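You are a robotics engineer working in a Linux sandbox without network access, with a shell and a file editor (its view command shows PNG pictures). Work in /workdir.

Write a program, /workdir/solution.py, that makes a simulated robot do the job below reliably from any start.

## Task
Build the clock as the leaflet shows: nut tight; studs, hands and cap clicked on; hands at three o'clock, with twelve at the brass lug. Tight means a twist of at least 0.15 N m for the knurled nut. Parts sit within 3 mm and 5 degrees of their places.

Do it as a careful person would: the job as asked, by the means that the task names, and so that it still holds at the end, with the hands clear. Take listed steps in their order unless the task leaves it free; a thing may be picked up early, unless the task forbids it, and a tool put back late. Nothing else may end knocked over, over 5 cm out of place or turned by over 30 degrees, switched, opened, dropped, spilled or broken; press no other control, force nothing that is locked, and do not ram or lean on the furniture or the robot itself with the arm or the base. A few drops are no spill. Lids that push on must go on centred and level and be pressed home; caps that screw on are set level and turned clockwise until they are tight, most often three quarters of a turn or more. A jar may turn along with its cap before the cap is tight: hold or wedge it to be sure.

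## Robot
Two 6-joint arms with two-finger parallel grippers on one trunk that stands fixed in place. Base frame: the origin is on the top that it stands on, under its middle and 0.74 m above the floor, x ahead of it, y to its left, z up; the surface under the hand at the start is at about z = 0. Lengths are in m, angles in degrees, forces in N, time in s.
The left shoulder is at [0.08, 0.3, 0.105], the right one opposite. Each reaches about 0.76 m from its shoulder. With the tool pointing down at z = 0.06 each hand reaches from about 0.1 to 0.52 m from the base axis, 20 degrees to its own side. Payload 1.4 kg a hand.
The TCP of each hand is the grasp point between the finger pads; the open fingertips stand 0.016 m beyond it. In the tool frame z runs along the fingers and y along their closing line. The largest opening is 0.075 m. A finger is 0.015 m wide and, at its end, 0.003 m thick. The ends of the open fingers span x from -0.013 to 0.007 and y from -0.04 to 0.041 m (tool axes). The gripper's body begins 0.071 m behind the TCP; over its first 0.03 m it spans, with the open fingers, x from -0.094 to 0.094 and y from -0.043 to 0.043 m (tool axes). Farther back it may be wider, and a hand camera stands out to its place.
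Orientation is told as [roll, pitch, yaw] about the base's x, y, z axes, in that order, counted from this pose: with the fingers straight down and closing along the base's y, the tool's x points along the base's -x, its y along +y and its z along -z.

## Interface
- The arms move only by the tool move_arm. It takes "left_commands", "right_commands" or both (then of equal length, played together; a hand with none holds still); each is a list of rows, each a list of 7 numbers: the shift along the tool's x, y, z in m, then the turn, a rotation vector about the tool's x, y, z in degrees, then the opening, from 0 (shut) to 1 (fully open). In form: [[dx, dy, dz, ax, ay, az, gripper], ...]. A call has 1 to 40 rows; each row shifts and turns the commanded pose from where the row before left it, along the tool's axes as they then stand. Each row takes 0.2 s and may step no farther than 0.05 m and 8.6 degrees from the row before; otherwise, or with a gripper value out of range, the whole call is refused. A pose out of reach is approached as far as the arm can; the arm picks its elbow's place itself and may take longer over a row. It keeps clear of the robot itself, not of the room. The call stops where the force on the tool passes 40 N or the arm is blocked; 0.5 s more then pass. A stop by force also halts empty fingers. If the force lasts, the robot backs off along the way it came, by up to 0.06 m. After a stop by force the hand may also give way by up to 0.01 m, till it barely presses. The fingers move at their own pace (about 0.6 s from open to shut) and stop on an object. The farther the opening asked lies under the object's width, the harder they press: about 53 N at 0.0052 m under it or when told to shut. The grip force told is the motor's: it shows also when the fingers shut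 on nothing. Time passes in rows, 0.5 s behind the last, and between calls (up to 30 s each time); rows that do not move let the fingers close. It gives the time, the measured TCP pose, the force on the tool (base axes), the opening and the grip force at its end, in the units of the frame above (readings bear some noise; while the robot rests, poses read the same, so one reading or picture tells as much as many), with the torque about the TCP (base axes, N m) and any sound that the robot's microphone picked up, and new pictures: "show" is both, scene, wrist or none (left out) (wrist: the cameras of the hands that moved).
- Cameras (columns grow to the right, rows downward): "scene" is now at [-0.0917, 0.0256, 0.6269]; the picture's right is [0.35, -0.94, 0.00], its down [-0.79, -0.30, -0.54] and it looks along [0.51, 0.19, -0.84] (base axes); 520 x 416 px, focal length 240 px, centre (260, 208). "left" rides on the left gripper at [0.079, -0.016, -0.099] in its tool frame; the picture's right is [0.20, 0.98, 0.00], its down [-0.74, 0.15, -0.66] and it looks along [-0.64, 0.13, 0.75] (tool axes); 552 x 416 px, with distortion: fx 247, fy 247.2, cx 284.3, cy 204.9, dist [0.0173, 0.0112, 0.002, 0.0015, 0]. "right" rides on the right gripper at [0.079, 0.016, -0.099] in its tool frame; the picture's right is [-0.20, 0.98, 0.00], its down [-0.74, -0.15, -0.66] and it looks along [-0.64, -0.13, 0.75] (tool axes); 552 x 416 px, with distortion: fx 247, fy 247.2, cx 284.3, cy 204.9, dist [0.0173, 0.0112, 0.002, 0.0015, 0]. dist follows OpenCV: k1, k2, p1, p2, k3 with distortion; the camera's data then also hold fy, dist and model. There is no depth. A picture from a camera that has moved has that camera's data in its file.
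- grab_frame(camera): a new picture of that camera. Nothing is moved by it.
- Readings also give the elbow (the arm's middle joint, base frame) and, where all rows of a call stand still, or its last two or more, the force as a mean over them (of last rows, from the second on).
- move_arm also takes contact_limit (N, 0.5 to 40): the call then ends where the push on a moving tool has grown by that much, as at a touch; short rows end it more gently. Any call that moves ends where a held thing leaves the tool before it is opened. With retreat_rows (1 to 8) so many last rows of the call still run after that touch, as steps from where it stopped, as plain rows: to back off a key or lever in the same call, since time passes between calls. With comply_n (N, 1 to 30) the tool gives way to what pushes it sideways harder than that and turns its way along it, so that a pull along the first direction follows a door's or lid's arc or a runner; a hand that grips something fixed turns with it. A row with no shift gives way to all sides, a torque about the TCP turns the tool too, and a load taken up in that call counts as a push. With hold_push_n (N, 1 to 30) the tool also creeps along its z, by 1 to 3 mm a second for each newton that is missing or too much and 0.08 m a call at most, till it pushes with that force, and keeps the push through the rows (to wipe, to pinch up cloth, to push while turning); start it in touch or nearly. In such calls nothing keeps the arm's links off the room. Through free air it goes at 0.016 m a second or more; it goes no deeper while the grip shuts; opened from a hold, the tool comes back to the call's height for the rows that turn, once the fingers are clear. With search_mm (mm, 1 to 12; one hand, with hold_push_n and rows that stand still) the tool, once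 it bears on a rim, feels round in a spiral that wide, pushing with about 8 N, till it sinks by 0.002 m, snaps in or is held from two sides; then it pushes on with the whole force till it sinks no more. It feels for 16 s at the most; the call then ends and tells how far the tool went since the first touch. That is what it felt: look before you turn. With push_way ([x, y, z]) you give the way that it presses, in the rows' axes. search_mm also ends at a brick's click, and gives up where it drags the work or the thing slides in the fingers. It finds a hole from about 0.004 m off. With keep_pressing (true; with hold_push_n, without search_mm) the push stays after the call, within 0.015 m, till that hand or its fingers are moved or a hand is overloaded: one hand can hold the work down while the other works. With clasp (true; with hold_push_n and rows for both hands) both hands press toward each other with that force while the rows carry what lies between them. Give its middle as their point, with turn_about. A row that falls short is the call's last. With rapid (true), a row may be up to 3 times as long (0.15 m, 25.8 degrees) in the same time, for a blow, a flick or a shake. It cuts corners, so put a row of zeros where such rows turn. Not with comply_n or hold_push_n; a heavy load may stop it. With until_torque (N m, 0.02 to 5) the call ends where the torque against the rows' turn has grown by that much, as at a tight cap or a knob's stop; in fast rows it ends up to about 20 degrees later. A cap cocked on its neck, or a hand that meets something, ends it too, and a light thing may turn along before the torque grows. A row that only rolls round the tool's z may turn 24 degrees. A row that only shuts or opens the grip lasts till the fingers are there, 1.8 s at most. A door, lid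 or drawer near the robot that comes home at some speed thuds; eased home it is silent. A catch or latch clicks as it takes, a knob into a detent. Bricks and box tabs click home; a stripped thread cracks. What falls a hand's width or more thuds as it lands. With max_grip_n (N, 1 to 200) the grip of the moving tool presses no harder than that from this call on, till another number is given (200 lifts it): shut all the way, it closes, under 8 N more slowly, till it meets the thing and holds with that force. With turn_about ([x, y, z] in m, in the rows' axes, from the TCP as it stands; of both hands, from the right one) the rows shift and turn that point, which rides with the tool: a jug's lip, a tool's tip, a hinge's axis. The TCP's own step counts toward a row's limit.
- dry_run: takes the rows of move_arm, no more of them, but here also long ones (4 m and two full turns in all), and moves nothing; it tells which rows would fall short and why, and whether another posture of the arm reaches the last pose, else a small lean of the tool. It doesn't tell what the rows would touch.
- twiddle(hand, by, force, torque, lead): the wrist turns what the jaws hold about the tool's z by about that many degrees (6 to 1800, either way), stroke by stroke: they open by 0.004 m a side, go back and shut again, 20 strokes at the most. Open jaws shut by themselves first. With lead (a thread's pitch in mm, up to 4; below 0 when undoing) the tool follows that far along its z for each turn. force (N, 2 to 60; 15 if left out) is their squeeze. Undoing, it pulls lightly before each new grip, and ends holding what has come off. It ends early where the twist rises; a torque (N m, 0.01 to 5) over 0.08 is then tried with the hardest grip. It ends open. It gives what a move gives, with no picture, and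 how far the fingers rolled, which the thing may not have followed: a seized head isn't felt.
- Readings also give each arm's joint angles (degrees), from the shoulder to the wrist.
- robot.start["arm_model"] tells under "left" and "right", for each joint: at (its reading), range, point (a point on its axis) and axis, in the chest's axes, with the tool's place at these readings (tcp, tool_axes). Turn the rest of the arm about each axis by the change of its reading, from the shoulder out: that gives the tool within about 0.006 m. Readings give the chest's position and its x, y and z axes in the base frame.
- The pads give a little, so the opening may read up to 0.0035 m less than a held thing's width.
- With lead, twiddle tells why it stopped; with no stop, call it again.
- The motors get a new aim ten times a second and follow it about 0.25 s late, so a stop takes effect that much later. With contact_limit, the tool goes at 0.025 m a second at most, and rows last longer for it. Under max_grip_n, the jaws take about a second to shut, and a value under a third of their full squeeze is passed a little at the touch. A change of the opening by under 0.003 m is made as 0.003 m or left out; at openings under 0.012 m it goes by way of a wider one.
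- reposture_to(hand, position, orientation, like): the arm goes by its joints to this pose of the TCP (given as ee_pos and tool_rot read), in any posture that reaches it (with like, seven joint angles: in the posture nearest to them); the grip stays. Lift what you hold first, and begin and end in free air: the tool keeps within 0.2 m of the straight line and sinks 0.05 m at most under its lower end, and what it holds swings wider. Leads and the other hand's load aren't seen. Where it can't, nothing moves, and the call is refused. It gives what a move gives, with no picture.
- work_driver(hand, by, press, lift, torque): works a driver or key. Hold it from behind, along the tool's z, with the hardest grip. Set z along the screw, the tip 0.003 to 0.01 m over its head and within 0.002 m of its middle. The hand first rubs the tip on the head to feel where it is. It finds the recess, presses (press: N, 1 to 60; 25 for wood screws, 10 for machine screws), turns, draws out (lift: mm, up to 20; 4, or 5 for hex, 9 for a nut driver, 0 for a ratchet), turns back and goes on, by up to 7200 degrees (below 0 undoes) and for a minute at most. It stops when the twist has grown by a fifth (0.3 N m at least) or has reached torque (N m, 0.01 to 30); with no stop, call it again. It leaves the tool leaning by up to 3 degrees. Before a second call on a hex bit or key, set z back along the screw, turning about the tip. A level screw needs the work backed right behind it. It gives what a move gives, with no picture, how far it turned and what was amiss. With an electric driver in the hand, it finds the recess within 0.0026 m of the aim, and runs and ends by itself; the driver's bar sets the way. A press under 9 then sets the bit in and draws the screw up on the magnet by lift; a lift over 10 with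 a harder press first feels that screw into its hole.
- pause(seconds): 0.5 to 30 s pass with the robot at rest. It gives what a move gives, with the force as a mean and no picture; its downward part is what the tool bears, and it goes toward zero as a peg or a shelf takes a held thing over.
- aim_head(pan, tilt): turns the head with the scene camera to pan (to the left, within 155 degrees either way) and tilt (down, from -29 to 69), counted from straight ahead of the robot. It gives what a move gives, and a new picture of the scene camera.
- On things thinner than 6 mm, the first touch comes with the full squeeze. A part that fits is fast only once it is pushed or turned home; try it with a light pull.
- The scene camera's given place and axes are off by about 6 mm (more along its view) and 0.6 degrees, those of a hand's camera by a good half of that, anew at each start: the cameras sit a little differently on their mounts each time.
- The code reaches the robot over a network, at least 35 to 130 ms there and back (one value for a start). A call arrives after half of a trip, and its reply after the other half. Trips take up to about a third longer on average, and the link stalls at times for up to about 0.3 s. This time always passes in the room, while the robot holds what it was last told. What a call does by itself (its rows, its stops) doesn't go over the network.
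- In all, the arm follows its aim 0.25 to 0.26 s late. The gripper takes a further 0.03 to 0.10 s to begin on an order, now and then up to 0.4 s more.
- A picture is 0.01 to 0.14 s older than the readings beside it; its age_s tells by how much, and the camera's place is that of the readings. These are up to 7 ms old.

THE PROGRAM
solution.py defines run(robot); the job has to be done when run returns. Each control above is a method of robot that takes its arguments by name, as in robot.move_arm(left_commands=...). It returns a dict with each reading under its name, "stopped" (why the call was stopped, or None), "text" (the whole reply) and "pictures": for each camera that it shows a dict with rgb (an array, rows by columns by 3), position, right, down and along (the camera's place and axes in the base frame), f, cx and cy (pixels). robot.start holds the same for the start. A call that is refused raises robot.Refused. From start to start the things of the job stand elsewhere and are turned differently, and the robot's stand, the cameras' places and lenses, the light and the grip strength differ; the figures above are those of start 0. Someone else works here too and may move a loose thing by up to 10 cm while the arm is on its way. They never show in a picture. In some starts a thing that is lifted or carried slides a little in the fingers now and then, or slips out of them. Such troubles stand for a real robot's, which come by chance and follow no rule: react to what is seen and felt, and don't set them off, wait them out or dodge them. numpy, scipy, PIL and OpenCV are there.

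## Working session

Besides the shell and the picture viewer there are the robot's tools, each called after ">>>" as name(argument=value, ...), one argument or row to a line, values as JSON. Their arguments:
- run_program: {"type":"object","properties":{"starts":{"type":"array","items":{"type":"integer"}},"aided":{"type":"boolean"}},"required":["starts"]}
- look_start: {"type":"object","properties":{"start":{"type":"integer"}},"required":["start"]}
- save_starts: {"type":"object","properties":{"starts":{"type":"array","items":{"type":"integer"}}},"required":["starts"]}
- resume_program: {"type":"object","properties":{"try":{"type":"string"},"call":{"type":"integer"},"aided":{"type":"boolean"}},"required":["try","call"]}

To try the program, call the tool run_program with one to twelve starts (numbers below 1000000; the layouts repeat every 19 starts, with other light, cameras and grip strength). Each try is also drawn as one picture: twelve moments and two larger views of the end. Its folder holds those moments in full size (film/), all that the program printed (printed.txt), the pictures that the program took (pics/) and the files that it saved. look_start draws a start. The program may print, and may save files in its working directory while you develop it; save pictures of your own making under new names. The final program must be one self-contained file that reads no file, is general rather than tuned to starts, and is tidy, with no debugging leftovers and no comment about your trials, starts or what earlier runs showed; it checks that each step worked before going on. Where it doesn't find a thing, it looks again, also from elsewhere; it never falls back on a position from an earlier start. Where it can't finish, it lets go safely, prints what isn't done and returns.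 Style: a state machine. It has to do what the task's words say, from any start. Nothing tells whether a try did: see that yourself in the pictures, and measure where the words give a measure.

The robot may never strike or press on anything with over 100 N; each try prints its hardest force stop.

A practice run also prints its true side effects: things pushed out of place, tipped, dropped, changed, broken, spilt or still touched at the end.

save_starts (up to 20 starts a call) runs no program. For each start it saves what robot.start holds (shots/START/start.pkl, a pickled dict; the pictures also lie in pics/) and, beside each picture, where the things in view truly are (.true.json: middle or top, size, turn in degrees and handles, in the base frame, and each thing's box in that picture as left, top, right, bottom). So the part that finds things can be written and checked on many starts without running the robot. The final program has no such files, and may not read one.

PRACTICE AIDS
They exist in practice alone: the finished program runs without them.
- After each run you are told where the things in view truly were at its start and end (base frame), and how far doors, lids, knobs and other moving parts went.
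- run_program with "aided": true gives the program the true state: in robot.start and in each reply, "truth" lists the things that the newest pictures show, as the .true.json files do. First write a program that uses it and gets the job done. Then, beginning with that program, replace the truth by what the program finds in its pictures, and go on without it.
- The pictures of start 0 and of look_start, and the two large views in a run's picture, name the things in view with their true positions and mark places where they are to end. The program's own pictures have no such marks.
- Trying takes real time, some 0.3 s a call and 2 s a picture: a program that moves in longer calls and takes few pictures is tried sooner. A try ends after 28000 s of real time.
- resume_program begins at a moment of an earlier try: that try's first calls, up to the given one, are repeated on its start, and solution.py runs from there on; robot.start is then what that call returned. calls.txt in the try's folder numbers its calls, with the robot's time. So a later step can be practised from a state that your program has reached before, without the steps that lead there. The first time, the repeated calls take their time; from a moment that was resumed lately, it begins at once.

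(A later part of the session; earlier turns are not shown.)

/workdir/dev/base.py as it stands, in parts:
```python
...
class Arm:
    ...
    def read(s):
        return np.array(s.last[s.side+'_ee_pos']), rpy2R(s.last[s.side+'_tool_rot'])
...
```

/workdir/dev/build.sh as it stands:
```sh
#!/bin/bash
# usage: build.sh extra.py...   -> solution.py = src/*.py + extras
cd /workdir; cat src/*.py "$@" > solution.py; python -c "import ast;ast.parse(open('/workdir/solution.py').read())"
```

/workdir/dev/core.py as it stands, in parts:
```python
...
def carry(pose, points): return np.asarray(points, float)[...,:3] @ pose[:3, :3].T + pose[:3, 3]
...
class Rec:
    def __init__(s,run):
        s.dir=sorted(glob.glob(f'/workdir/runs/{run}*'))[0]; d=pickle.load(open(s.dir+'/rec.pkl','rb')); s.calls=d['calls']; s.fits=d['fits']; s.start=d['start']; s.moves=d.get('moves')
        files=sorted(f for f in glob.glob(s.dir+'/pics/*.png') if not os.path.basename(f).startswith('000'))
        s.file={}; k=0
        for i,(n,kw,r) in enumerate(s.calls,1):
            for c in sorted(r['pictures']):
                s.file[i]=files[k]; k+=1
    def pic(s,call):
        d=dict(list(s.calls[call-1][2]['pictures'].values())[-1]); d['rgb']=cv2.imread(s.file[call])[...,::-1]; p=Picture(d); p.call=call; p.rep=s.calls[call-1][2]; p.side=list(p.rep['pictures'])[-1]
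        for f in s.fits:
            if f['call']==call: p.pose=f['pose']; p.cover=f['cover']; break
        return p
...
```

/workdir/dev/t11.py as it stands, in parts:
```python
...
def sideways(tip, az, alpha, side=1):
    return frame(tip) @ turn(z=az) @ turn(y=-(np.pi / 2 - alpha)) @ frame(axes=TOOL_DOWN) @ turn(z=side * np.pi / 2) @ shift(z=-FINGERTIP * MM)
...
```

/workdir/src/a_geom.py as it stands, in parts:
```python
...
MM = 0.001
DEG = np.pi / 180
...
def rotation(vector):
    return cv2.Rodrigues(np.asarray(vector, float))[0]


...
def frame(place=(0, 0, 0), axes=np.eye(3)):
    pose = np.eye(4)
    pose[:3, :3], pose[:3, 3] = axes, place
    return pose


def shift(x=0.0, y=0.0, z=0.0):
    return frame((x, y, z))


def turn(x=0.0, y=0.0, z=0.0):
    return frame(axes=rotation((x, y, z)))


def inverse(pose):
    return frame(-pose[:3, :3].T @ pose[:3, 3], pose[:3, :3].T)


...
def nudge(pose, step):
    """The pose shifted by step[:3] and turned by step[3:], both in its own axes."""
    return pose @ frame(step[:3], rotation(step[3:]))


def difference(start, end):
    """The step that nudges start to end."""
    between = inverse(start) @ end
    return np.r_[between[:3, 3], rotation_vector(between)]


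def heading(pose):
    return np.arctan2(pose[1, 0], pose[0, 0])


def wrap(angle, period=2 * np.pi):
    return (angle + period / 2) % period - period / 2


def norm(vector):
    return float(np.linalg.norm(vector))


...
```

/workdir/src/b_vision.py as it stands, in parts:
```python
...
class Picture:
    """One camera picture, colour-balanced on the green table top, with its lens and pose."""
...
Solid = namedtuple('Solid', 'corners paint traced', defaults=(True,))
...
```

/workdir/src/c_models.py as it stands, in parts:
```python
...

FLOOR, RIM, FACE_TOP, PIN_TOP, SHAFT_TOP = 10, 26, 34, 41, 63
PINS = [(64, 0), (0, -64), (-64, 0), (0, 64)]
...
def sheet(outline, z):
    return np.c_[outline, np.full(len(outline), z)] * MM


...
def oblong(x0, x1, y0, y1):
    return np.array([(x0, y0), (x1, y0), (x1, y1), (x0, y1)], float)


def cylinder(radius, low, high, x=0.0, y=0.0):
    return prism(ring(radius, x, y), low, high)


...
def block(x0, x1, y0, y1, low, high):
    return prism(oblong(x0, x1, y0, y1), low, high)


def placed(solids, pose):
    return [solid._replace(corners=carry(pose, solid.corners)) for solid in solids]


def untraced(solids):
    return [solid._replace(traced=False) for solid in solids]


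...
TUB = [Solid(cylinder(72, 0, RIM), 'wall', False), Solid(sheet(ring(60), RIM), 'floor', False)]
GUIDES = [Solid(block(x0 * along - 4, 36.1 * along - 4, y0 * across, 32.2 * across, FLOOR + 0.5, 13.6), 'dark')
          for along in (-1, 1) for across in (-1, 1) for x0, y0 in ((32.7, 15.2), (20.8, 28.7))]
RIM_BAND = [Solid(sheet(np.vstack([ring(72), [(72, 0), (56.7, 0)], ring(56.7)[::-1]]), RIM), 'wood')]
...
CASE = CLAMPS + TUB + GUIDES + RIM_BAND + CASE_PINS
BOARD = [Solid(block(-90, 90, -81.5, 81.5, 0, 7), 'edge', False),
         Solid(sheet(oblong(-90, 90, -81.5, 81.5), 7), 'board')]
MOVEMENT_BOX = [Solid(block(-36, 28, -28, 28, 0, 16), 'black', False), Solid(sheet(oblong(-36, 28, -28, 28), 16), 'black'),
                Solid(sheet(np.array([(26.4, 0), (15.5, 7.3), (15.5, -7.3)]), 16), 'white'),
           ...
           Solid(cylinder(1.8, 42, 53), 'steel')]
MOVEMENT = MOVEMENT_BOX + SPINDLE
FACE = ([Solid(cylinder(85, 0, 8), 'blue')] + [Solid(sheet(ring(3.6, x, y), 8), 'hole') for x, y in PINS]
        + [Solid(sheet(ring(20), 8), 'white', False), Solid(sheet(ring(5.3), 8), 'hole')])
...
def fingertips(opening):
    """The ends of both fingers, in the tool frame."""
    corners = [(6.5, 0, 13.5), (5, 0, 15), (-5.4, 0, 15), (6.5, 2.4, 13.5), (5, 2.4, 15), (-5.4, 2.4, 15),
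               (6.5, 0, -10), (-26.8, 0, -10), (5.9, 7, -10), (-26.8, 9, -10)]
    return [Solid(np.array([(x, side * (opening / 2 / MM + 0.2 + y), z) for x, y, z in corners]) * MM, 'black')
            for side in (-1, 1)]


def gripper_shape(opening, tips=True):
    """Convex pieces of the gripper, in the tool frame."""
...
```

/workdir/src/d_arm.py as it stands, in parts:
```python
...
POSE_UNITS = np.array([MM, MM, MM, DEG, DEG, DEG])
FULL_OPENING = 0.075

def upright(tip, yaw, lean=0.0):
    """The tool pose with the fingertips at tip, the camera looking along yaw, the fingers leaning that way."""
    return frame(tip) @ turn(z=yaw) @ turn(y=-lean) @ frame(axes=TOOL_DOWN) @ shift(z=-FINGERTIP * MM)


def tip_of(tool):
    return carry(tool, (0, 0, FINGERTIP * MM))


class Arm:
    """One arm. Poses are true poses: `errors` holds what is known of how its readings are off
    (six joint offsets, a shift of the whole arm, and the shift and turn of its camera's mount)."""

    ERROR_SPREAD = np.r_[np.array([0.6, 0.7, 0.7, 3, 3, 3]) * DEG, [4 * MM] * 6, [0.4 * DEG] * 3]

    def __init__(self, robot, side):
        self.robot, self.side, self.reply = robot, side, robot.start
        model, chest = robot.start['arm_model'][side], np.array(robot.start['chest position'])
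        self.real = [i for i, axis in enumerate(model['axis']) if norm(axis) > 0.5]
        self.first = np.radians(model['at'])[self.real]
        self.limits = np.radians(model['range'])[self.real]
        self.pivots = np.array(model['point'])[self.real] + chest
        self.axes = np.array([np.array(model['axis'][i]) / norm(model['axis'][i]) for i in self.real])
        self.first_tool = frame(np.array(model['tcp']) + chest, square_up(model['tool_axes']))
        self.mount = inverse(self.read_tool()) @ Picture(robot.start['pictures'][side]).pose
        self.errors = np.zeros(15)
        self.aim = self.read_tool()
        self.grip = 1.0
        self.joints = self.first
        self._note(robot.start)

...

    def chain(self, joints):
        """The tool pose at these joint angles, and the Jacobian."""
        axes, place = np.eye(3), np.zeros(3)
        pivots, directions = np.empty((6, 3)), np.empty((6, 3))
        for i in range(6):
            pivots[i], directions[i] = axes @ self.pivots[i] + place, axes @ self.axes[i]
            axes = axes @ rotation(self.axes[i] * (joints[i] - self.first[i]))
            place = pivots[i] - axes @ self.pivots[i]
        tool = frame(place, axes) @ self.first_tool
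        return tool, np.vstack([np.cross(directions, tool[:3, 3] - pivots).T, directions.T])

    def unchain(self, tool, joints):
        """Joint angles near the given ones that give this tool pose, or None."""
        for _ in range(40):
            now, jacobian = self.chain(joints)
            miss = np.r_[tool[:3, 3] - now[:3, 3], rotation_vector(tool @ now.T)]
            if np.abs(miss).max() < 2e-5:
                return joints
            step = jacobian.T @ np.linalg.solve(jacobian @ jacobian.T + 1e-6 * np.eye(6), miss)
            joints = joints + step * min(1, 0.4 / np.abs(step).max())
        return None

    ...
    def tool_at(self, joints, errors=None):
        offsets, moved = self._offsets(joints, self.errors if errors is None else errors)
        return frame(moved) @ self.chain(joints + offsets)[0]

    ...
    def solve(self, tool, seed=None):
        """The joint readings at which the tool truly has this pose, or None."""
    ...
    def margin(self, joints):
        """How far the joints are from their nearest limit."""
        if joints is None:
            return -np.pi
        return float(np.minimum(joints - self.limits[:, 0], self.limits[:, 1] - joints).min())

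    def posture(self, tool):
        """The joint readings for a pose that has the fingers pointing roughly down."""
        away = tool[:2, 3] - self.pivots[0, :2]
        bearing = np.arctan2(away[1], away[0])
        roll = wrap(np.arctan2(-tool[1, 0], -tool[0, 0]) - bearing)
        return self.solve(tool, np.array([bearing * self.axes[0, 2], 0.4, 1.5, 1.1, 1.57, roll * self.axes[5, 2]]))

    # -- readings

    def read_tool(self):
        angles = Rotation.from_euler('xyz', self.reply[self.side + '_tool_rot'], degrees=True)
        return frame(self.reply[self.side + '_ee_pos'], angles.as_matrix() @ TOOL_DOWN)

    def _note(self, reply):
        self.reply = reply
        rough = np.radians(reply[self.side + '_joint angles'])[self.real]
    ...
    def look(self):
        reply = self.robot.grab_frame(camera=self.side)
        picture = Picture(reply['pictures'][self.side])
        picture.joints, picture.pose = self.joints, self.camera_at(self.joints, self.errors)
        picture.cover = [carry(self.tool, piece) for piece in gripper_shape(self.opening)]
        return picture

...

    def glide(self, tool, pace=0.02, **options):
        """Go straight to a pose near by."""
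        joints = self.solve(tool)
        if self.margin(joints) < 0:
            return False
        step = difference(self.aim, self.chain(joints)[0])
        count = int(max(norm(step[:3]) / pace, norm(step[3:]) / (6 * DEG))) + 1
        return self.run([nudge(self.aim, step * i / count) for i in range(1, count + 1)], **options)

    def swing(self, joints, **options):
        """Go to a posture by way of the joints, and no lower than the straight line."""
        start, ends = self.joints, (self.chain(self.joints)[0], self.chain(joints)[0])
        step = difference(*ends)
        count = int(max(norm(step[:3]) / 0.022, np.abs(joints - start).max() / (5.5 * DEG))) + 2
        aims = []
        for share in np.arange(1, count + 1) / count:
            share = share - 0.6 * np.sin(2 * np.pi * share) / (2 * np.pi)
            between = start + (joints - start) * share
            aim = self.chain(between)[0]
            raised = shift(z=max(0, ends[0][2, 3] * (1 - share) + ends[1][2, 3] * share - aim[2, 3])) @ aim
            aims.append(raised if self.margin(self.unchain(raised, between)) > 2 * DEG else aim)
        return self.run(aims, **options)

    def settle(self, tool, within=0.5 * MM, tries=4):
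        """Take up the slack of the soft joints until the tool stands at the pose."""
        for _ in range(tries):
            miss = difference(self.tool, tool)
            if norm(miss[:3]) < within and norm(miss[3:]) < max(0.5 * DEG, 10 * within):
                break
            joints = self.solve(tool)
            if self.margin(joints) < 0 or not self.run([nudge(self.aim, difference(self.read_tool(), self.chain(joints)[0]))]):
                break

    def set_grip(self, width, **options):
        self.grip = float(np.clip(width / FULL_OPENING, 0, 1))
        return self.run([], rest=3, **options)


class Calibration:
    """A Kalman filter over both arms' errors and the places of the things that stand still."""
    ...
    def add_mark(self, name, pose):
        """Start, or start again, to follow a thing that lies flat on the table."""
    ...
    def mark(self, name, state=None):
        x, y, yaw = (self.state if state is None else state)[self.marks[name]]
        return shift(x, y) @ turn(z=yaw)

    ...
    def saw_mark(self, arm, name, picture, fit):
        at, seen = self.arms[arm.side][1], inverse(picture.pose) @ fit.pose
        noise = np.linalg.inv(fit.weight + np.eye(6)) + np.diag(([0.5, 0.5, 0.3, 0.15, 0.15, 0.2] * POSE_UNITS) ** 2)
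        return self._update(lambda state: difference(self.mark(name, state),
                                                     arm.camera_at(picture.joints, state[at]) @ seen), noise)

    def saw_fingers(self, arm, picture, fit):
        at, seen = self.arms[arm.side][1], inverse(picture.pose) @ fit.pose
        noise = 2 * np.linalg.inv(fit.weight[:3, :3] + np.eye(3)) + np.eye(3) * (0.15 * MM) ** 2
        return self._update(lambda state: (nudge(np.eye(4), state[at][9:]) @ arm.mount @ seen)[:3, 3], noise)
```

```bash
cd /workdir; python - <<'E'
import re
s=open('src/c_models.py').read()
s=s.replace("FLOOR, RIM, FACE_TOP, PIN_TOP, SHAFT_TOP = 10, 26, 34, 41, 63","FLOOR, GUIDE_TOP, RIM, FACE_TOP, PIN_TOP = 10, 19, 26, 34, 41\nCOLLAR_TOP, SLEEVE_TOP, SHAFT_TOP = 45, 52, 63")
s=s.replace("block(x0 * along - 4, 36.1 * along - 4, y0 * across, 32.2 * across, FLOOR + 0.5, 13.6)","block(x0 * along - 4, 36.2 * along - 4, y0 * across, 32.2 * across, FLOOR + 0.6, GUIDE_TOP)").replace("((32.7, 15.2), (20.8, 28.7))","((32.6, 15.2), (20.8, 28.6))")
a=s.index("MOVEMENT_BOX ="); b=s.index("MOVEMENT = ")
s=s[:a]+'''MOVEMENT_BOX = [Solid(block(-35.45, 27.4, -27.5, 27.5, 0.4, 16), 'black'),
                Solid(sheet(np.array([(25.7, 0), (15.2, 7.3), (15.2, -7.3)]), 16), 'white'),
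                Solid(sheet(oblong(-33.6, -19.2, -12.3, 24.8), 16), 'grey'),
                Solid(sheet(oblong(-33.6, -19.2, -24.8, -12.3), 16), 'orange')]
SPINDLE = [Solid(cylinder(4.75, 16, 34.8), 'brass'), Solid(cylinder(3.25, 34.8, 41.6), 'white'),
           Solid(cylinder(2, 41.6, 52.9), 'steel')]
'''+s[b:]
open('src/c_models.py','w').write(s)

s=open('src/d_arm.py').read()
s=s.replace('''def tip_of(tool):''','''def sideways(tip, yaw, dip, side):
    """The tool pose with one finger above the other, pointing along yaw and down by dip."""
    return upright(tip, yaw, np.pi / 2 - dip) @ turn(z=side * np.pi / 2)


def level(yaw):
    return np.array([np.cos(yaw), np.sin(yaw), 0.0])


def tip_of(tool):''')
s=s.replace('''[0.4 * DEG] * 3]

''','''[0.4 * DEG] * 3]
    STIFFNESS = np.array([80, 80, 80, 10, 10, 10])
    WRIST = np.array([-44, 0, -166]) * MM
    HULL = np.array([(-12, 0, -25, 24), (-25, 0, -55, 34), (-30, 0, -85, 40), (-60, 0, -85, 40), (-44, 0, -130, 38),
                     (-44, 0, -170, 45), (30, 0, -110, 25), (80, 0, -105, 30)]) * MM

''',1)
s=s.replace('''        self.grip = 1.0
''','''        self.trim = np.zeros(6)
        self.grip = 1.0
''')
a=s.index("    def chain("); b=s.index("    def unchain(")
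s=s[:a]+'''    def _links(self, joints):
        axes, place = np.eye(3), np.zeros(3)
        pivots, directions = np.empty((6, 3)), np.empty((6, 3))
        for i in range(6):
            pivots[i], directions[i] = axes @ self.pivots[i] + place, axes @ self.axes[i]
            axes = axes @ rotation(self.axes[i] * (joints[i] - self.first[i]))
            place = pivots[i] - axes @ self.pivots[i]
        return frame(place, axes) @ self.first_tool, pivots, directions

    def chain(self, joints):
        """The tool pose at these joint angles, and the Jacobian."""
        tool, pivots, directions = self._links(joints)
        return tool, np.vstack([np.cross(directions, tool[:3, 3] - pivots).T, directions.T])

    def hull(self, joints):
        """Balls (x, y, z, radius) that fill the hand, then the forearm, then the upper arm."""
        tool, pivots, _ = self._links(joints)
        links = np.vstack([np.linspace(pivots[3], pivots[2], 6), np.linspace(pivots[2], pivots[1], 6)])
        return np.vstack([np.c_[carry(tool, self.HULL[:, :3]), self.HULL[:, 3]], np.c_[links, [0.045] * 12]])

'''+s[b:]
s=s.replace("for _ in range(40):","for _ in range(25):")
a=s.index("    def posture("); b=s.index("    # -- readings")
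s=s[:a]+'''    def bearing(self, point):
        return float(np.arctan2(point[1] - self.pivots[0, 1], point[0] - self.pivots[0, 0]))

    def posture(self, tool):
        """The joint readings for a pose, with the elbow up."""
        bearing = self.bearing(carry(tool, self.WRIST))
        local = rotation((0, 0, -bearing)) @ tool[:3, :3]
        pitch, swerve = np.arctan2(local[0, 2], local[2, 2]) % (2 * np.pi), np.arcsin(np.clip(local[1, 2], -1, 1))
        roll = heading(rotation((swerve, 0, 0)) @ rotation((0, -pitch, 0)) @ local)
        seed = np.array([bearing, 0.5, 1.6, pitch - 2.1, np.pi / 2 - swerve, roll])
        if abs(roll) > self.limits[5, 1] + 5 * DEG:
            return None
        return self.solve(tool, seed)

'''+s[b:]
a=s.index("    def glide("); b=s.index("    def swing(")
s=s[:a]+'''    def order(self, tool, push=0.0):
        """What to command for a pose; with push, so that the soft joints press straight down there."""
        joints = self.solve(tool)
        if self.margin(joints) < 0:
            raise Setback('the %s hand cannot reach the place' % self.side)
        force = np.array([0, 0, -push])
        load = self.chain(joints)[1].T @ np.r_[force, np.cross(tip_of(tool) - tool[:3, 3], force)]
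        return self.chain(joints + self.trim + load / self.STIFFNESS)[0]

    def glide(self, *tools, pace=0.02, push=0.0, **options):
        """Go straight from pose to pose; the push comes on with the last of them."""
        aims = [self.aim]
        for goal in [self.order(tool) for tool in tools] + ([self.order(tools[-1], push)] if push else []):
            start, step = aims[-1], difference(aims[-1], goal)
            count = int(max(norm(step[:3]) / pace, norm(step[3:]) / (6 * DEG))) + 1
            aims += [nudge(start, step * i / count) for i in range(1, count + 1)]
        return self.run(aims[1:], **options)

'''+s[b:]
s=s.replace('''        aims = []
        for share''','''        aims, self.trim = [], np.zeros(6)
        for share''')
a=s.index("    def settle("); b=s.index("    def set_grip(")
s=s[:a]+'''    def correct(self, tool, gain=0.7):
        """Allow from now on for how far the joints' friction has left the tool from this pose."""
        self.trim = np.clip(self.trim + gain * (self.solve(tool) - self.joints), -1.5 * DEG, 1.5 * DEG)

    def lower(self, tool, heights=(12, 7, 3, 0)):
        """Come down to a pose in steps (mm above it), correcting on the way."""
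        for height in heights:
            stop = shift(z=height * MM) @ tool
            self.glide(stop, pace=0.01, rest=0)
            self.correct(stop)

'''+s[b:]
s=s.replace('''def upright(''','''class Setback(Exception):
    """A step has not worked out; the message tells what was seen or felt."""


def upright(''',1)
open('src/d_arm.py','w').write(s)
E
cat > dev/rec.py <<'E'

# ---- development recorder
import pickle, traceback, os
np.set_printoptions(suppress=True, linewidth=200, precision=2)
_LOG, _CALLS, _FITS, _MOVES = [], [], [], []
_BASE = [0]
def ncall(): return _BASE[0] + len(_CALLS)
def log(*a):
    _LOG.append('[%d] ' % ncall() + ' '.join(('%.2f' % x) if isinstance(x, float) else str(x) for x in a))
def pp(pose):
    return '%s %s' % ((pose[:3, 3] / MM).round(1), Rotation.from_matrix(pose[:3, :3]).as_euler('xyz', degrees=True).round(1))
def true_pose(name, i=0):
    t = ROBOT.truth[name][i]
    return frame(np.r_[t['centre'][:2], t['foot_top_z'][0]]) @ turn(z=t['yaw'] * DEG)
def truth(name):
    return [(t['centre'], t['yaw'], t['tilt'], t['foot_top_z']) for t in ROBOT.truth.get(name, [])]
def state(arm, tag=''):
    r = arm.reply; s = arm.side
    log(tag, s, 'tip', (tip_of(arm.tool) / MM).round(1), 'F', r[s + '_force'], 'T', r[s + '_ft_torque'], 'open %.1f' % (r[s + '_opening'] / MM), r[s + '_finger_force'])
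class Recorder:
    def __init__(self, robot):
        self._r = robot; self.start = robot.start; self.Refused = robot.Refused; self.truth = {}; self._see(robot.start)
    def _see(self, reply):
        names = {}
        for t in reply.get('truth') or []: names.setdefault(t['name'], []).append(t)
        self.truth.update(names)
    def __getattr__(self, name):
        def call(**kw):
            reply = getattr(self._r, name)(**kw); self._see(reply)
            slim = {k: v for k, v in reply.items() if k != 'pictures'}
            slim['pictures'] = {c: {k: v for k, v in p.items() if k != 'rgb'} for c, p in (reply.get('pictures') or {}).items()}
            _CALLS.append((name, kw, slim))
            extra = [l for l in reply.get('text', '').split('\n') if l and not l.startswith(('time_s', 'left_', 'right_', 'chest', 'head pan', 'stopped: None', 'left joints allow', 'right joints allow'))]
            if extra and name not in ('grab_frame', 'aim_head'): log('  ~', name, ' | '.join(extra)[:330])
            return reply
        return call
_fit_model = fit_model
def fit_model(picture, solids, guess, spread, *a, **k):
    fit = _fit_model(picture, solids, guess, spread, *a, **k)
    _FITS.append(dict(call=picture.call, pose=picture.pose, cover=[c.astype(np.float32) for c in picture.cover] , solids=solids, guess=guess, spread=spread, a=a, k=k, fit=fit))
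    return fit
_init = Picture.__init__
def _new_init(self, data):
    _init(self, data); self.call = ncall()
Picture.__init__ = _new_init
_LOOKS = {}
_arm_look = Arm.look
def _new_look(self):
    p = _arm_look(self); _LOOKS[ncall()] = dict(pose=p.pose, cover=[c.astype(np.float32) for c in p.cover], tool=self.tool, opening=self.opening); return p
Arm.look = _new_look
def checkpoint(rig, tag=''):
    d = dict(call=ncall(), truth=ROBOT.truth, cal={k: v for k, v in rig.calibration.__dict__.items() if k != 'arms'},
             arms=[{k: v for k, v in a.__dict__.items() if k != 'robot'} for a in (rig.left, rig.right)],
             rig={k: v for k, v in rig.__dict__.items() if k not in ('robot', 'left', 'right', 'calibration') and not callable(v)})
    for a in d['arms']: a['reply'] = {k: v for k, v in a['reply'].items() if k != 'pictures'}
    pickle.dump(d, open('ck_%d.pkl' % ncall(), 'wb')); log('=== checkpoint', tag)
def restore(cls, robot, path):
    d = pickle.load(open(path, 'rb')); _BASE[0] = d['call']; ROBOT.truth = {**d['truth'], **ROBOT.truth}
    rig = cls.__new__(cls); rig.__dict__.update(d['rig']); rig.robot = robot
    rig.left, rig.right = arms = [Arm.__new__(Arm) for _ in range(2)]
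    for a, x in zip(arms, d['arms']): a.__dict__.update(x); a.robot = robot
    rig.calibration = Calibration(arms); rig.calibration.__dict__.update(d['cal'])
    return rig
_run = run
def run(robot):
    global ROBOT
    ROBOT = Recorder(robot)
    try: _run(ROBOT)
    except Exception: log(traceback.format_exc()); print(traceback.format_exc()[-600:])
    open('log.txt', 'w').write('\n'.join(_LOG) + '\n')
    seen = {}
    for f in _FITS: f['fit'] = tuple(f['fit']); f['solids'] = seen.setdefault(id(f['solids']), (f['solids'], [tuple(s) for s in f['solids']]))[1]
    pickle.dump(dict(base=_BASE[0], calls=_CALLS, fits=_FITS, looks=_LOOKS, start={k: v for k, v in robot.start.items() if k != 'pictures'}), open('rec.pkl', 'wb'))
E
python - <<'E'
s=open('/workdir/dev/core.py').read()
s=s.replace("s.moves=d.get('moves')","s.moves=d.get('moves'); s.looks=d.get('looks',{}); s.base=d.get('base',0); s.calls=[('',{},{'pictures':{}})]*s.base+s.calls")
s=s.replace("files=sorted(f for f in glob.glob(s.dir+'/pics/*.png') if not os.path.basename(f).startswith('000'))","files=sorted((f for f in glob.glob(s.dir+'/pics/*.png') if not os.path.basename(f).startswith('000')),key=lambda f:(int(os.path.basename(f).split('_')[0]),f))\n        n=sum(len(c[2]['pictures']) for c in s.calls); files=files[len(files)-n:]")
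s=s.replace("        for f in s.fits:\n            if f['call']==call: p.pose","        if call in s.looks: p.pose=s.looks[call]['pose']; p.cover=s.looks[call]['cover']; p.tool=s.looks[call]['tool']\n        for f in s.fits:\n            if f['call']==call: p.pose")
open('/workdir/dev/core.py','w').write(s)
E
cat > src/e_rig.py <<'E'

# ---------------------------------------------------------------- the work bench and the arms' skills

UP = np.array([0, 0, 1.0])
UNSURE = np.array([10, 10, 6, 2, 2, 3]) * POSE_UNITS
KNOWN = np.array([5, 5, 3, 0.8, 0.8, 2]) * POSE_UNITS
LYING = np.array([5, 5, 0.3, 0.1, 0.1, 5]) * POSE_UNITS


def spiral(pitch, count):
    """Evenly spread places round a middle, the nearest first."""
    index = np.arange(count)
    return pitch * 0.55 * np.sqrt(index)[:, None] * np.c_[np.cos(2.4 * index), np.sin(2.4 * index)]


class Rig:
    """Both arms, their calibration, and what is known of the things on the table."""

    def __init__(self, robot):
        self.robot = robot
        self.left, self.right = Arm(robot, 'left'), Arm(robot, 'right')
        self.calibration = Calibration([self.left, self.right])
        self.places = {}
        self.fitted = []

    @property
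    def case(self):
        return self.calibration.mark('case')

    def other(self, arm):
        return self.right if arm is self.left else self.left

    # -- keeping clear

    def obstacles(self, without=()):
        """Upright cylinders (x, y, radius, top) round the things on the table."""
        shapes = {'case': [(0, 0, 73, 42), (95, 0, 30, 9)], 'face': [(0, 0, 86, 39)],
                  'board': [(0, 0, 88, 28)] + [(x, y, 30, 28) for x in (-66, 66) for y in (-58, 58)],
                  'movement': [(-4, 0, 43, 17), (0, 0, 6, 54)]}
        if 'movement' in self.fitted:
            shapes['case'].append((0, 0, 12, 68))
        if 'face' in self.fitted:
            shapes['case'].append((0, 0, 86, 47))
        if 'hour hand' in self.fitted:
            shapes['case'] += [(30, 0, 40, 62), (0, -20, 24, 54)]
        found = []
        for name, pose in {**self.places, 'case': self.case}.items():
            if name in shapes and name not in without and name not in self.fitted:
                found += [(*carry(pose, (x * MM, y * MM, 0))[:2], radius * MM, top * MM)
                          for x, y, radius, top in shapes[name]]
        return np.array(found).reshape(-1, 4)

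    def clearance(self, arm, joints, without=()):
        """How far the hand and forearm keep from the table, the things on it and the robot itself."""
        hull = arm.hull(joints)
        hand, moving = hull[:len(arm.HULL)], hull[:len(arm.HULL) + 4]
        fixed = [(0, 0, 0.05, 1)] + [(*each.pivots[0, :2], 0.065, 0.15) for each in (self.left, self.right)]
        posts = np.vstack([self.obstacles(without), fixed])
        across = np.linalg.norm(moving[:, None, :2] - posts[:, :2], axis=2) - posts[:, 2]
        gaps = np.hypot(np.maximum(across, 0), np.maximum(moving[:, 2:3] - posts[:, 3], 0)) - moving[:, 3:]
        upper = hull[-5:]
        own = np.linalg.norm(hand[:, None, :3] - upper[:, :3], axis=2) - hand[:, 3:] - upper[:, 3]
        return min(gaps.min(), own.min(), (moving[1:, 2] - moving[1:, 3]).min())

    def free(self, arm, tool, without=(), margin=4 * DEG, gap=0.005):
        joints = arm.posture(tool)
        return arm.margin(joints) > margin and self.clearance(arm, joints, without) > gap

    def aloft(self, arm, tool, height):
        """A posture with the fingertips straight above where they are at this pose, leaning out if it is far."""
        tip = tip_of(tool)
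        for lean in np.arange(0, 46, 5) * DEG:
            tilt = turn(*(-lean * level(arm.bearing(tip) + np.pi / 2)))
            joints = arm.posture(frame((*tip[:2], max(height, tip[2]))) @ tilt @ frame(-tip) @ tool)
            if arm.margin(joints) > 3 * DEG:
                return joints
        raise Setback('the %s hand cannot get above the place' % arm.side)

    def travel(self, arm, tool, hang=0.0):
        """Go to a pose, just high enough over what lies on the way."""
        goal = self.aloft(arm, tool, 0)
        way = np.array([tip_of(arm.tool_at(joints)) for joints in np.linspace(arm.joints, goal, 14)])
        posts = self.obstacles()
        near = (np.linalg.norm(way[:, None, :2] - posts[:, :2], axis=2) < posts[:, 2] + 0.07).any(0)
        height = posts[near, 3].max(initial=0.02) + hang + 0.016
        stops = [self.aloft(arm, arm.tool, height)] * int(way[0, 2] < height - 0.004)
        stops += [self.aloft(arm, tool, height)] * int(way[-1, 2] < height - 0.004) + [goal]
        for joints in stops:
            if not arm.swing(joints, rest=int(joints is goal)):
                raise Setback('the %s hand was stopped on its way' % arm.side)

    def park(self, arm):
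        yaw = (70 if arm is self.left else -10) * DEG
        goal = upright(arm.pivots[0] * [1, 1, 0] + 0.25 * level(yaw) + 0.13 * UP, yaw)
        if norm(arm.tool[:3, 3] - goal[:3, 3]) > 0.03:
            self.travel(arm, goal)

    def view(self, arm, point, height, turned=0.0, back=0.0):
        """Look at a point from fingertips at this height, the camera turned about it from the arm's bearing."""
        self.park(self.other(arm))
        for extra in np.array([0, 30, -30, 60, -60, 90, -90, 120, -120]) * DEG:
            yaw = arm.bearing(point) + turned + extra
            tool = upright((*(point[:2] - back * level(yaw)[:2]), height), yaw)
            try:
                joints = self.aloft(arm, tool, 0)
            except Setback:
                continue
            if self.clearance(arm, joints) > 0.01:
                self.travel(arm, tool)
                return arm.look()
        raise Setback('the %s hand cannot look at the place' % arm.side)

    # -- calibration

    def see_fingers(self, arm):
        picture = arm.look()
        picture.cover = [carry(arm.tool, piece) for piece in gripper_shape(arm.opening, tips=False)]
        fit = fit_model(picture, fingertips(arm.opening), arm.tool, [4, 4, 4, 0.05, 0.05, 0.05] * POSE_UNITS, reach=16)
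        return fit.quality > 0.75 and self.calibration.saw_fingers(arm, picture, fit)

    def see_mark(self, arm, picture, name, model, first=False):
        guess = self.calibration.mark(name)
        if first:
            fit = max((fit_model(picture, model, guess @ turn(z=yaw * DEG), UNSURE, reach=45)
                       for yaw in (-7, -3.5, 0, 3.5, 7)), key=lambda fit: fit.quality)
        else:
            fit = fit_model(picture, model, guess, KNOWN, reach=12)
        log('mark', arm.side, name, fit.quality, difference(guess, fit.pose) / POSE_UNITS)
        return fit.quality > 0.55 and self.calibration.saw_mark(arm, name, picture, fit)

    def calibrate(self, arm, name, model):
        """Look at a thing that stands still from several sides, to learn how the arm's readings are off."""
        seen = 0
        for turned, height, back in ((0, 0.1, 0), (70, 0.08, 0.02), (-70, 0.08, 0.02), (0, 0.065, 0.02)):
            picture = self.view(arm, self.calibration.mark(name)[:3, 3], height, turned * DEG, back)
            seen += self.see_mark(arm, picture, name, model, first=not seen)
        return seen >= 3

    # -- setting a held part in

    def feel_in(self, arm, held, seat, mouth, sink, pitch, tries=14):
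        """Peck round the expected place until the held part sinks past the mouth (mm above its seat)."""
        def tool(offset, height):
            return seat @ shift(*offset, height * MM) @ inverse(held)

        arm.lower(tool((0, 0), mouth + 3), (9, 4, 0))
        for offset in spiral(pitch * MM, tries):
            arm.glide(tool(offset, mouth + 4), tool(offset, mouth + 2), pace=0.006, rest=0)
            arm.correct(tool(offset, mouth + 2), 0.5)
            before = pp(inverse(seat) @ arm.tool @ held)
            arm.glide(tool(offset, mouth - sink - 2), pace=0.003)
            now = inverse(seat) @ arm.tool @ held
            log('peck', offset / MM, before, '->', pp(now))
            if now[2, 3] < (mouth - sink + 1.5) * MM:
                return offset
        return None
E
cat > dev/x5.py <<'E'
RESUME = None
def relay_spot(rig):
    X, Y = np.meshgrid(np.arange(0.12, 0.45, 0.005), np.arange(-0.2, 0.2, 0.005)); o = rig.obstacles()
    cl = (np.hypot(X[..., None] - o[:, 0], Y[..., None] - o[:, 1]) - o[:, 2]).min(-1)
    ok = (np.hypot(X - .06, Y - .3) < .41) & (np.hypot(X - .06, Y + .3) < .44)
    k = np.where(ok, np.minimum(cl, 0.07) + 0.15 * np.minimum(np.hypot(X, Y), 0.25), -1); j = np.unravel_index(k.argmax(), k.shape)
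    log('spot', X[j], Y[j], cl[j]); return np.array([X[j], Y[j], 0])
def setup(robot):
    rig = Rig(robot); L, R, cal = rig.left, rig.right, rig.calibration
    rig.see_fingers(L); rig.see_fingers(R)
    cal.add_mark('case', true_pose('clock case') @ turn(z=90 * DEG) @ shift(-0.02)); cal.add_mark('board', true_pose('peg board'))
    rig.places = dict(board=cal.mark('board'), face=true_pose('poured clock face') @ turn(z=90 * DEG), movement=true_pose('clock movement') @ turn(z=90 * DEG) @ shift(0.004))
    rig.calibrate(R, 'board', BOARD); rig.calibrate(L, 'case', CASE)
    rig.places['board'] = cal.mark('board')
    for a in (L, R): log('errors', a.errors / np.r_[[DEG] * 6, [MM] * 6, [DEG] * 3])
    return rig
def relay_movement(rig):
    L, R = rig.left, rig.right; m = rig.places['movement']; spot = relay_spot(rig); best = None
    for lean in (0, 10, 20, 28):
        for roll in sorted(range(-90, 91, 15), key=abs):
            g = upright((0, 0, 0.021), R.bearing(m[:3, 3]) + roll * DEG - heading(m), lean * DEG)
            if not (rig.free(R, m @ g, ['movement'], gap=0.012) and rig.free(R, shift(z=0.035) @ m @ g, ['movement'])): continue
            for h in (0, -30, 20, -60, -90, -120):
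                put = frame(spot) @ turn(z=h * DEG)
                if rig.free(R, put @ g, ['movement']) and rig.free(L, upright(spot, h * DEG), ['movement']): best = g, put; break
            if best: break
        if best: break
    log('plan', lean, roll, h); g, put = best
    rig.park(L); rig.travel(R, shift(z=0.04) @ m @ g)
    f = fit_model(R.look(), MOVEMENT, m, LYING * 2, reach=25); log('movement', f.quality, pp(f.pose), truth('clock movement')); m = f.pose
    R.grip = 0.4; R.lower(m @ g, (8, 0)); R.set_grip(0); state(R, 'grip'); del rig.places['movement']
    rig.travel(R, shift(z=0.01) @ put @ g, 0.021)
    R.glide(shift(z=-0.003) @ put @ g, pace=0.004); state(R, 'touch')
    R.set_grip(0.035); R.glide(shift(z=0.04) @ put @ g); R.grip = 1.0; rig.places['movement'] = put; rig.park(R)
def fit_movement(rig):
    L = rig.left; m = rig.places['movement']; g = upright((-0.004, 0, 0.005), 0)
    rig.travel(L, shift(z=0.05) @ m @ g)
    f = fit_model(L.look(), MOVEMENT, m, LYING, reach=25); m = f.pose; log('movement', f.quality, pp(m), truth('clock movement'))
    L.lower(m @ g, (16, 6, 0)); L.set_grip(0); state(L, 'grip')
    f = fit_model(L.look(), MOVEMENT, m, LYING, reach=5); held = inverse(L.tool) @ f.pose; log(f.quality, pp(held)); del rig.places['movement']
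    seat = rig.case @ shift(z=FLOOR * MM)
    rig.travel(L, shift(z=0.025) @ seat @ inverse(held), 0.005)
    p = L.look(); f = fit_model(p, MOVEMENT, L.tool @ held, [2, 2, 0.3, 0.3, 0.3, 1] * POSE_UNITS, reach=5, ground='floor'); log(f.quality, difference(L.tool @ held, f.pose) / POSE_UNITS); held = inverse(L.tool) @ f.pose
    c = fit_model(p, CASE + untraced(placed(MOVEMENT, inverse(rig.case) @ f.pose)), rig.case, KNOWN, reach=5); log('case', c.quality, difference(rig.case, c.pose) / POSE_UNITS)
    seat = rig.case @ shift(*difference(rig.case, c.pose)[:2], FLOOR * MM) @ turn(z=difference(rig.case, c.pose)[5])
    o = rig.feel_in(L, held, seat, 9, 6, 0.9)
    L.glide(seat @ shift(*o, -0.003) @ inverse(held), pace=0.004); log(pp(inverse(seat) @ L.tool @ held))
    L.set_grip(0.068); L.glide(shift(z=0.06) @ L.tool); L.grip = 1.0
    p = L.look(); log(truth('clock movement'), truth('clock case')); rig.fitted.append('movement')
def see_face(rig):
    L = rig.left; f = rig.places['face']
    p = rig.view(L, f[:3, 3], 0.09, back=0.01)
    fit = max((fit_model(p, FACE, f @ turn(z=a * DEG), LYING, reach=15) for a in (-6, -3, 0, 3, 6)), key=lambda f: f.quality)
    log('face', fit.quality, pp(fit.pose), truth('poured clock face')); rig.places['face'] = fit.pose
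def plan_face(rig, arms):
    face, plans = rig.places['face'], []
    turned = wrap(heading(rig.case) - heading(face), np.pi / 2)
    for arm in arms:
        for side in (1, -1):
            puts = [y for y in np.arange(-120, 141, 5) * DEG if rig.free(arm, sideways(rig.case[:3, 3] + 0.061 * UP - 0.065 * level(y), y, 7 * DEG, side), ['case', 'face'], 3 * DEG, 0.003)]
            for y in np.arange(-120, 141, 5) * DEG:
                if not puts: break
                put = min(puts, key=lambda p: abs(p - y - turned)); off = abs(put - y - turned)
                if off > 40 * DEG: continue
                for dip in (12, 17, 22, 26, 30):
                    if rig.free(arm, sideways(face[:3, 3] + 0.002 * UP - 0.067 * level(y), y, dip * DEG, side), ['face']):
                        plans.append((dip + off / DEG + 10 * (off > 3 * DEG), arm.side, side, y, dip * DEG, y + turned if off < 3 * DEG else put)); break
    plans.sort(); log('plans', [(round(p[0]), p[1], p[2], *np.degrees(p[3:]).round()) for p in plans[:6]])
    return plans[0][1:]
def carry_face(rig, arms):
    name, side, yaw, dip, put = plan_face(rig, arms); A = getattr(rig, name); W = rig.other(A); face = rig.places['face']
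    rig.park(W)
    pinch = sideways(face[:3, 3] + 0.002 * UP - 0.067 * level(yaw), yaw, dip, side); before = pinch @ shift(z=-0.035)
    A.grip = 0.032 / FULL_OPENING
    A.swing(rig.aloft(A, A.tool, 0.15)); A.swing(A.posture(shift(z=0.10) @ before))
    A.glide(before); A.correct(before); A.glide(pinch, pace=0.008); state(A, 'at rim'); log(difference(pinch, A.tool) / POSE_UNITS); A.look()
    A.glide(shift(z=0.010) @ pinch, rest=0); A.grip = 0.0
    A.glide(frame(0.008 * level(yaw) + 0.085 * UP) @ pinch, pace=0.008); state(A, 'lifted'); A.look(); log(truth('poured clock face'), truth('drying puck'))
    tip = tip_of(pinch); A.swing(A.posture(sideways((*tip[:2], 0.11), yaw, 7 * DEG, side)))
    held = inverse(sideways((0, 0, 0), yaw, 0, side)) @ frame(0.066 * level(yaw) - 0.004 * UP) @ turn(z=heading(face))
    hover = sideways(rig.case[:3, 3] + 0.10 * UP - 0.066 * level(put), put, 7 * DEG, side); del rig.places['face']
    A.swing(A.posture(hover)); state(A, 'hover')
    c = rig.case[:3, 3]; y = W.bearing(c); W.grip = 1.0
    W.swing(rig.aloft(W, upright(c - 0.04 * level(y), y), 0.145))
    p = W.look(); g = A.tool @ held
    fit = max((fit_model(p, FACE, g @ turn(z=a * DEG), UNSURE, reach=25) for a in (-6, -3, 0, 3, 6)), key=lambda f: f.quality)
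    log('face', fit.quality, difference(g, fit.pose) / POSE_UNITS, pp(fit.pose), truth('poured clock face')); held = inverse(A.tool) @ fit.pose
    rig.held = held; rig.put = put; rig.holder = name; checkpoint(rig, 'face held')
def place_face(rig):
    A = getattr(rig, rig.holder); W = rig.other(A); held = rig.held; put = rig.put
    now = A.tool @ held; yaw = heading(now); yaw = heading(rig.case) if abs(wrap(yaw - heading(rig.case))) < 8 * DEG else yaw
    def goal(z, dip=6): return frame(rig.case[:3, 3] + z * MM * UP) @ turn(*(dip * DEG * level(put + np.pi / 2))) @ turn(z=yaw)
    A.lower(goal(70) @ inverse(held), (10, 4, 0))
    for z in (66, 58, 54):
        p = W.look(); g = A.tool @ held; fit = fit_model(p, FACE, g, [2, 2, 1, 1, 1, 2] * POSE_UNITS, reach=5)
        log('face', fit.quality, difference(g, fit.pose) / POSE_UNITS, pp(inverse(rig.case) @ fit.pose), truth('poured clock face')); held = inverse(A.tool) @ fit.pose
        A.lower(goal(z) @ inverse(held), (0,))
    A.glide(goal(46) @ inverse(held), pace=0.003); log(pp(inverse(rig.case) @ A.tool @ held)); W.look(); log(truth('poured clock face'))
    checkpoint(rig, 'face on sleeve')
    A.set_grip(0.03); W.look(); log(truth('poured clock face'))
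    A.glide(frame(-0.035 * level(put) - 0.002 * UP) @ A.tool, pace=0.005); W.look(); log(truth('poured clock face'))
    A.glide(shift(z=0.09) @ A.tool); checkpoint(rig, 'face released')
def run(robot):
    rig = setup(robot); relay_movement(rig); fit_movement(rig); checkpoint(rig, 'movement in'); see_face(rig); checkpoint(rig, 'face seen')
    carry_face(rig, [rig.right]); place_face(rig)
E
dev/build.sh dev/x5.py dev/rec.py
```

```text
(no output)
```

>>> run_program(
  starts=[11,15],
  aided=true,
)

```text
start 11: the program ran to its end; ended at 160 s after 88 calls; force stops 0; side effects: none; picture: runs/011_start11/film.png
truly, at the start (base frame, m): clock movement middle [0.5, 0.004, 0.027], turned 25.0 degrees; poured clock face middle [0.387, 0.367, 0.034], turned -99.0 degrees; washer middle [0.354, -0.009, 0.018], turned -71.0 degrees; hour hand middle [0.318, -0.029, 0.019], turned -71.0 degrees; minute hand middle [0.308, -0.12, 0.019], turned 19.0 degrees; centre cap middle [0.393, -0.122, 0.021], turned -71.0 degrees; drying puck middle [0.387, 0.367, 0.015], turned -119.0 degrees; clock case middle [0.357, 0.15, 0.021], turned -90.0 degrees; long frame rail middle [0.332, 0.505, 0.011], turned 0.0 degrees; peg board middle [0.318, -0.085, 0.01], turned -71.0 degrees; short frame rail middle [0.332, 0.554, 0.011], turned 0.0 degrees; long frame rail middle [0.332, 0.603, 0.011], turned 0.0 degrees; clock leaflet middle [0.67, 0.08, 0.133], turned -93.0 degrees; short frame rail middle [0.332, 0.652, 0.011], turned 0.0 degrees
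truly, at the end (base frame, m): clock movement middle [0.333, 0.15, 0.037], turned -90.0 degrees; poured clock face middle [0.336, 0.149, 0.03], turned -90.0 degrees; washer middle [0.354, -0.009, 0.018], turned -71.0 degrees; knurled nut middle [0.373, -0.066, 0.019], turned -71.0 degrees; hour stud middle [0.238, -0.043, 0.022], turned -71.0 degrees; hour stud middle [0.253, -0.084, 0.022], turned -71.0 degrees; hour stud middle [0.267, -0.126, 0.022], turned -71.0 degrees; hour hand middle [0.318, -0.029, 0.019], turned -71.0 degrees; minute hand middle [0.308, -0.12, 0.019], turned 19.0 degrees; centre cap middle [0.393, -0.122, 0.021], turned -71.0 degrees; clock case middle [0.357, 0.15, 0.021], turned -90.0 degrees; peg board middle [0.318, -0.085, 0.01], turned -71.0 degrees; drying puck middle [0.388, 0.368, 0.015], turned -119.0 degrees; clock leaflet middle [0.67, 0.08, 0.133], turned -93.0 degrees; short frame rail middle [0.332, 0.554, 0.011], turned 0.0 degrees

start 15: the program ran to its end; ended at 165 s after 100 calls; force stops 0; side effects: none; picture: runs/011_start15/film.png
truly, at the start (base frame, m): clock movement middle [0.163, -0.226, 0.027], turned 16.0 degrees; poured clock face middle [0.283, 0.364, 0.034], turned -103.0 degrees; washer middle [0.329, -0.009, 0.018], turned -102.0 degrees; knurled nut middle [0.317, -0.068, 0.019], turned -102.0 degrees; hour hand middle [0.289, -0.008, 0.019], turned -102.0 degrees; minute hand middle [0.233, -0.081, 0.019], turned -12.0 degrees; clock case middle [0.307, 0.15, 0.021], turned -90.0 degrees; long frame rail middle [0.282, 0.505, 0.011], turned 0.0 degrees; clock leaflet middle [0.563, 0.092, 0.133], turned -81.0 degrees; short frame rail middle [0.282, 0.554, 0.011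], turned 0.0 degrees; peg board middle [0.26, -0.056, 0.01], turned -102.0 degrees; long frame rail middle [0.282, 0.603, 0.011], turned 0.0 degrees; short frame rail middle [0.282, 0.652, 0.011], turned 0.0 degrees
truly, at the end (base frame, m): clock movement middle [0.283, 0.15, 0.037], turned -90.0 degrees; poured clock face middle [0.288, 0.149, 0.03], turned -90.0 degrees; washer middle [0.329, -0.009, 0.018], turned -102.0 degrees; knurled nut middle [0.317, -0.068, 0.019], turned -102.0 degrees; hour stud middle [0.213, 0.021, 0.022], turned -102.0 degrees; hour stud middle [0.204, -0.022, 0.022], turned -102.0 degrees; hour stud middle [0.195, -0.065, 0.022], turned -102.0 degrees; hour stud middle [0.187, -0.108, 0.022], turned -102.0 degrees; hour hand middle [0.289, -0.008, 0.019], turned -102.0 degrees; minute hand middle [0.233, -0.081, 0.019], turned -12.0 degrees; centre cap middle [0.305, -0.126, 0.021], turned -102.0 degrees; clock case middle [0.307, 0.15, 0.021], turned -90.0 degrees; peg board middle [0.26, -0.056, 0.01], turned -102.0 degrees; drying puck middle [0.285, 0.359, 0.015], turned -122.0 degrees; clock leaflet middle [0.585, 0.091, 0.133], turned -77.0 degrees; long frame rail middle [0.282, 0.505, 0.011], turned 0.0 degrees
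```

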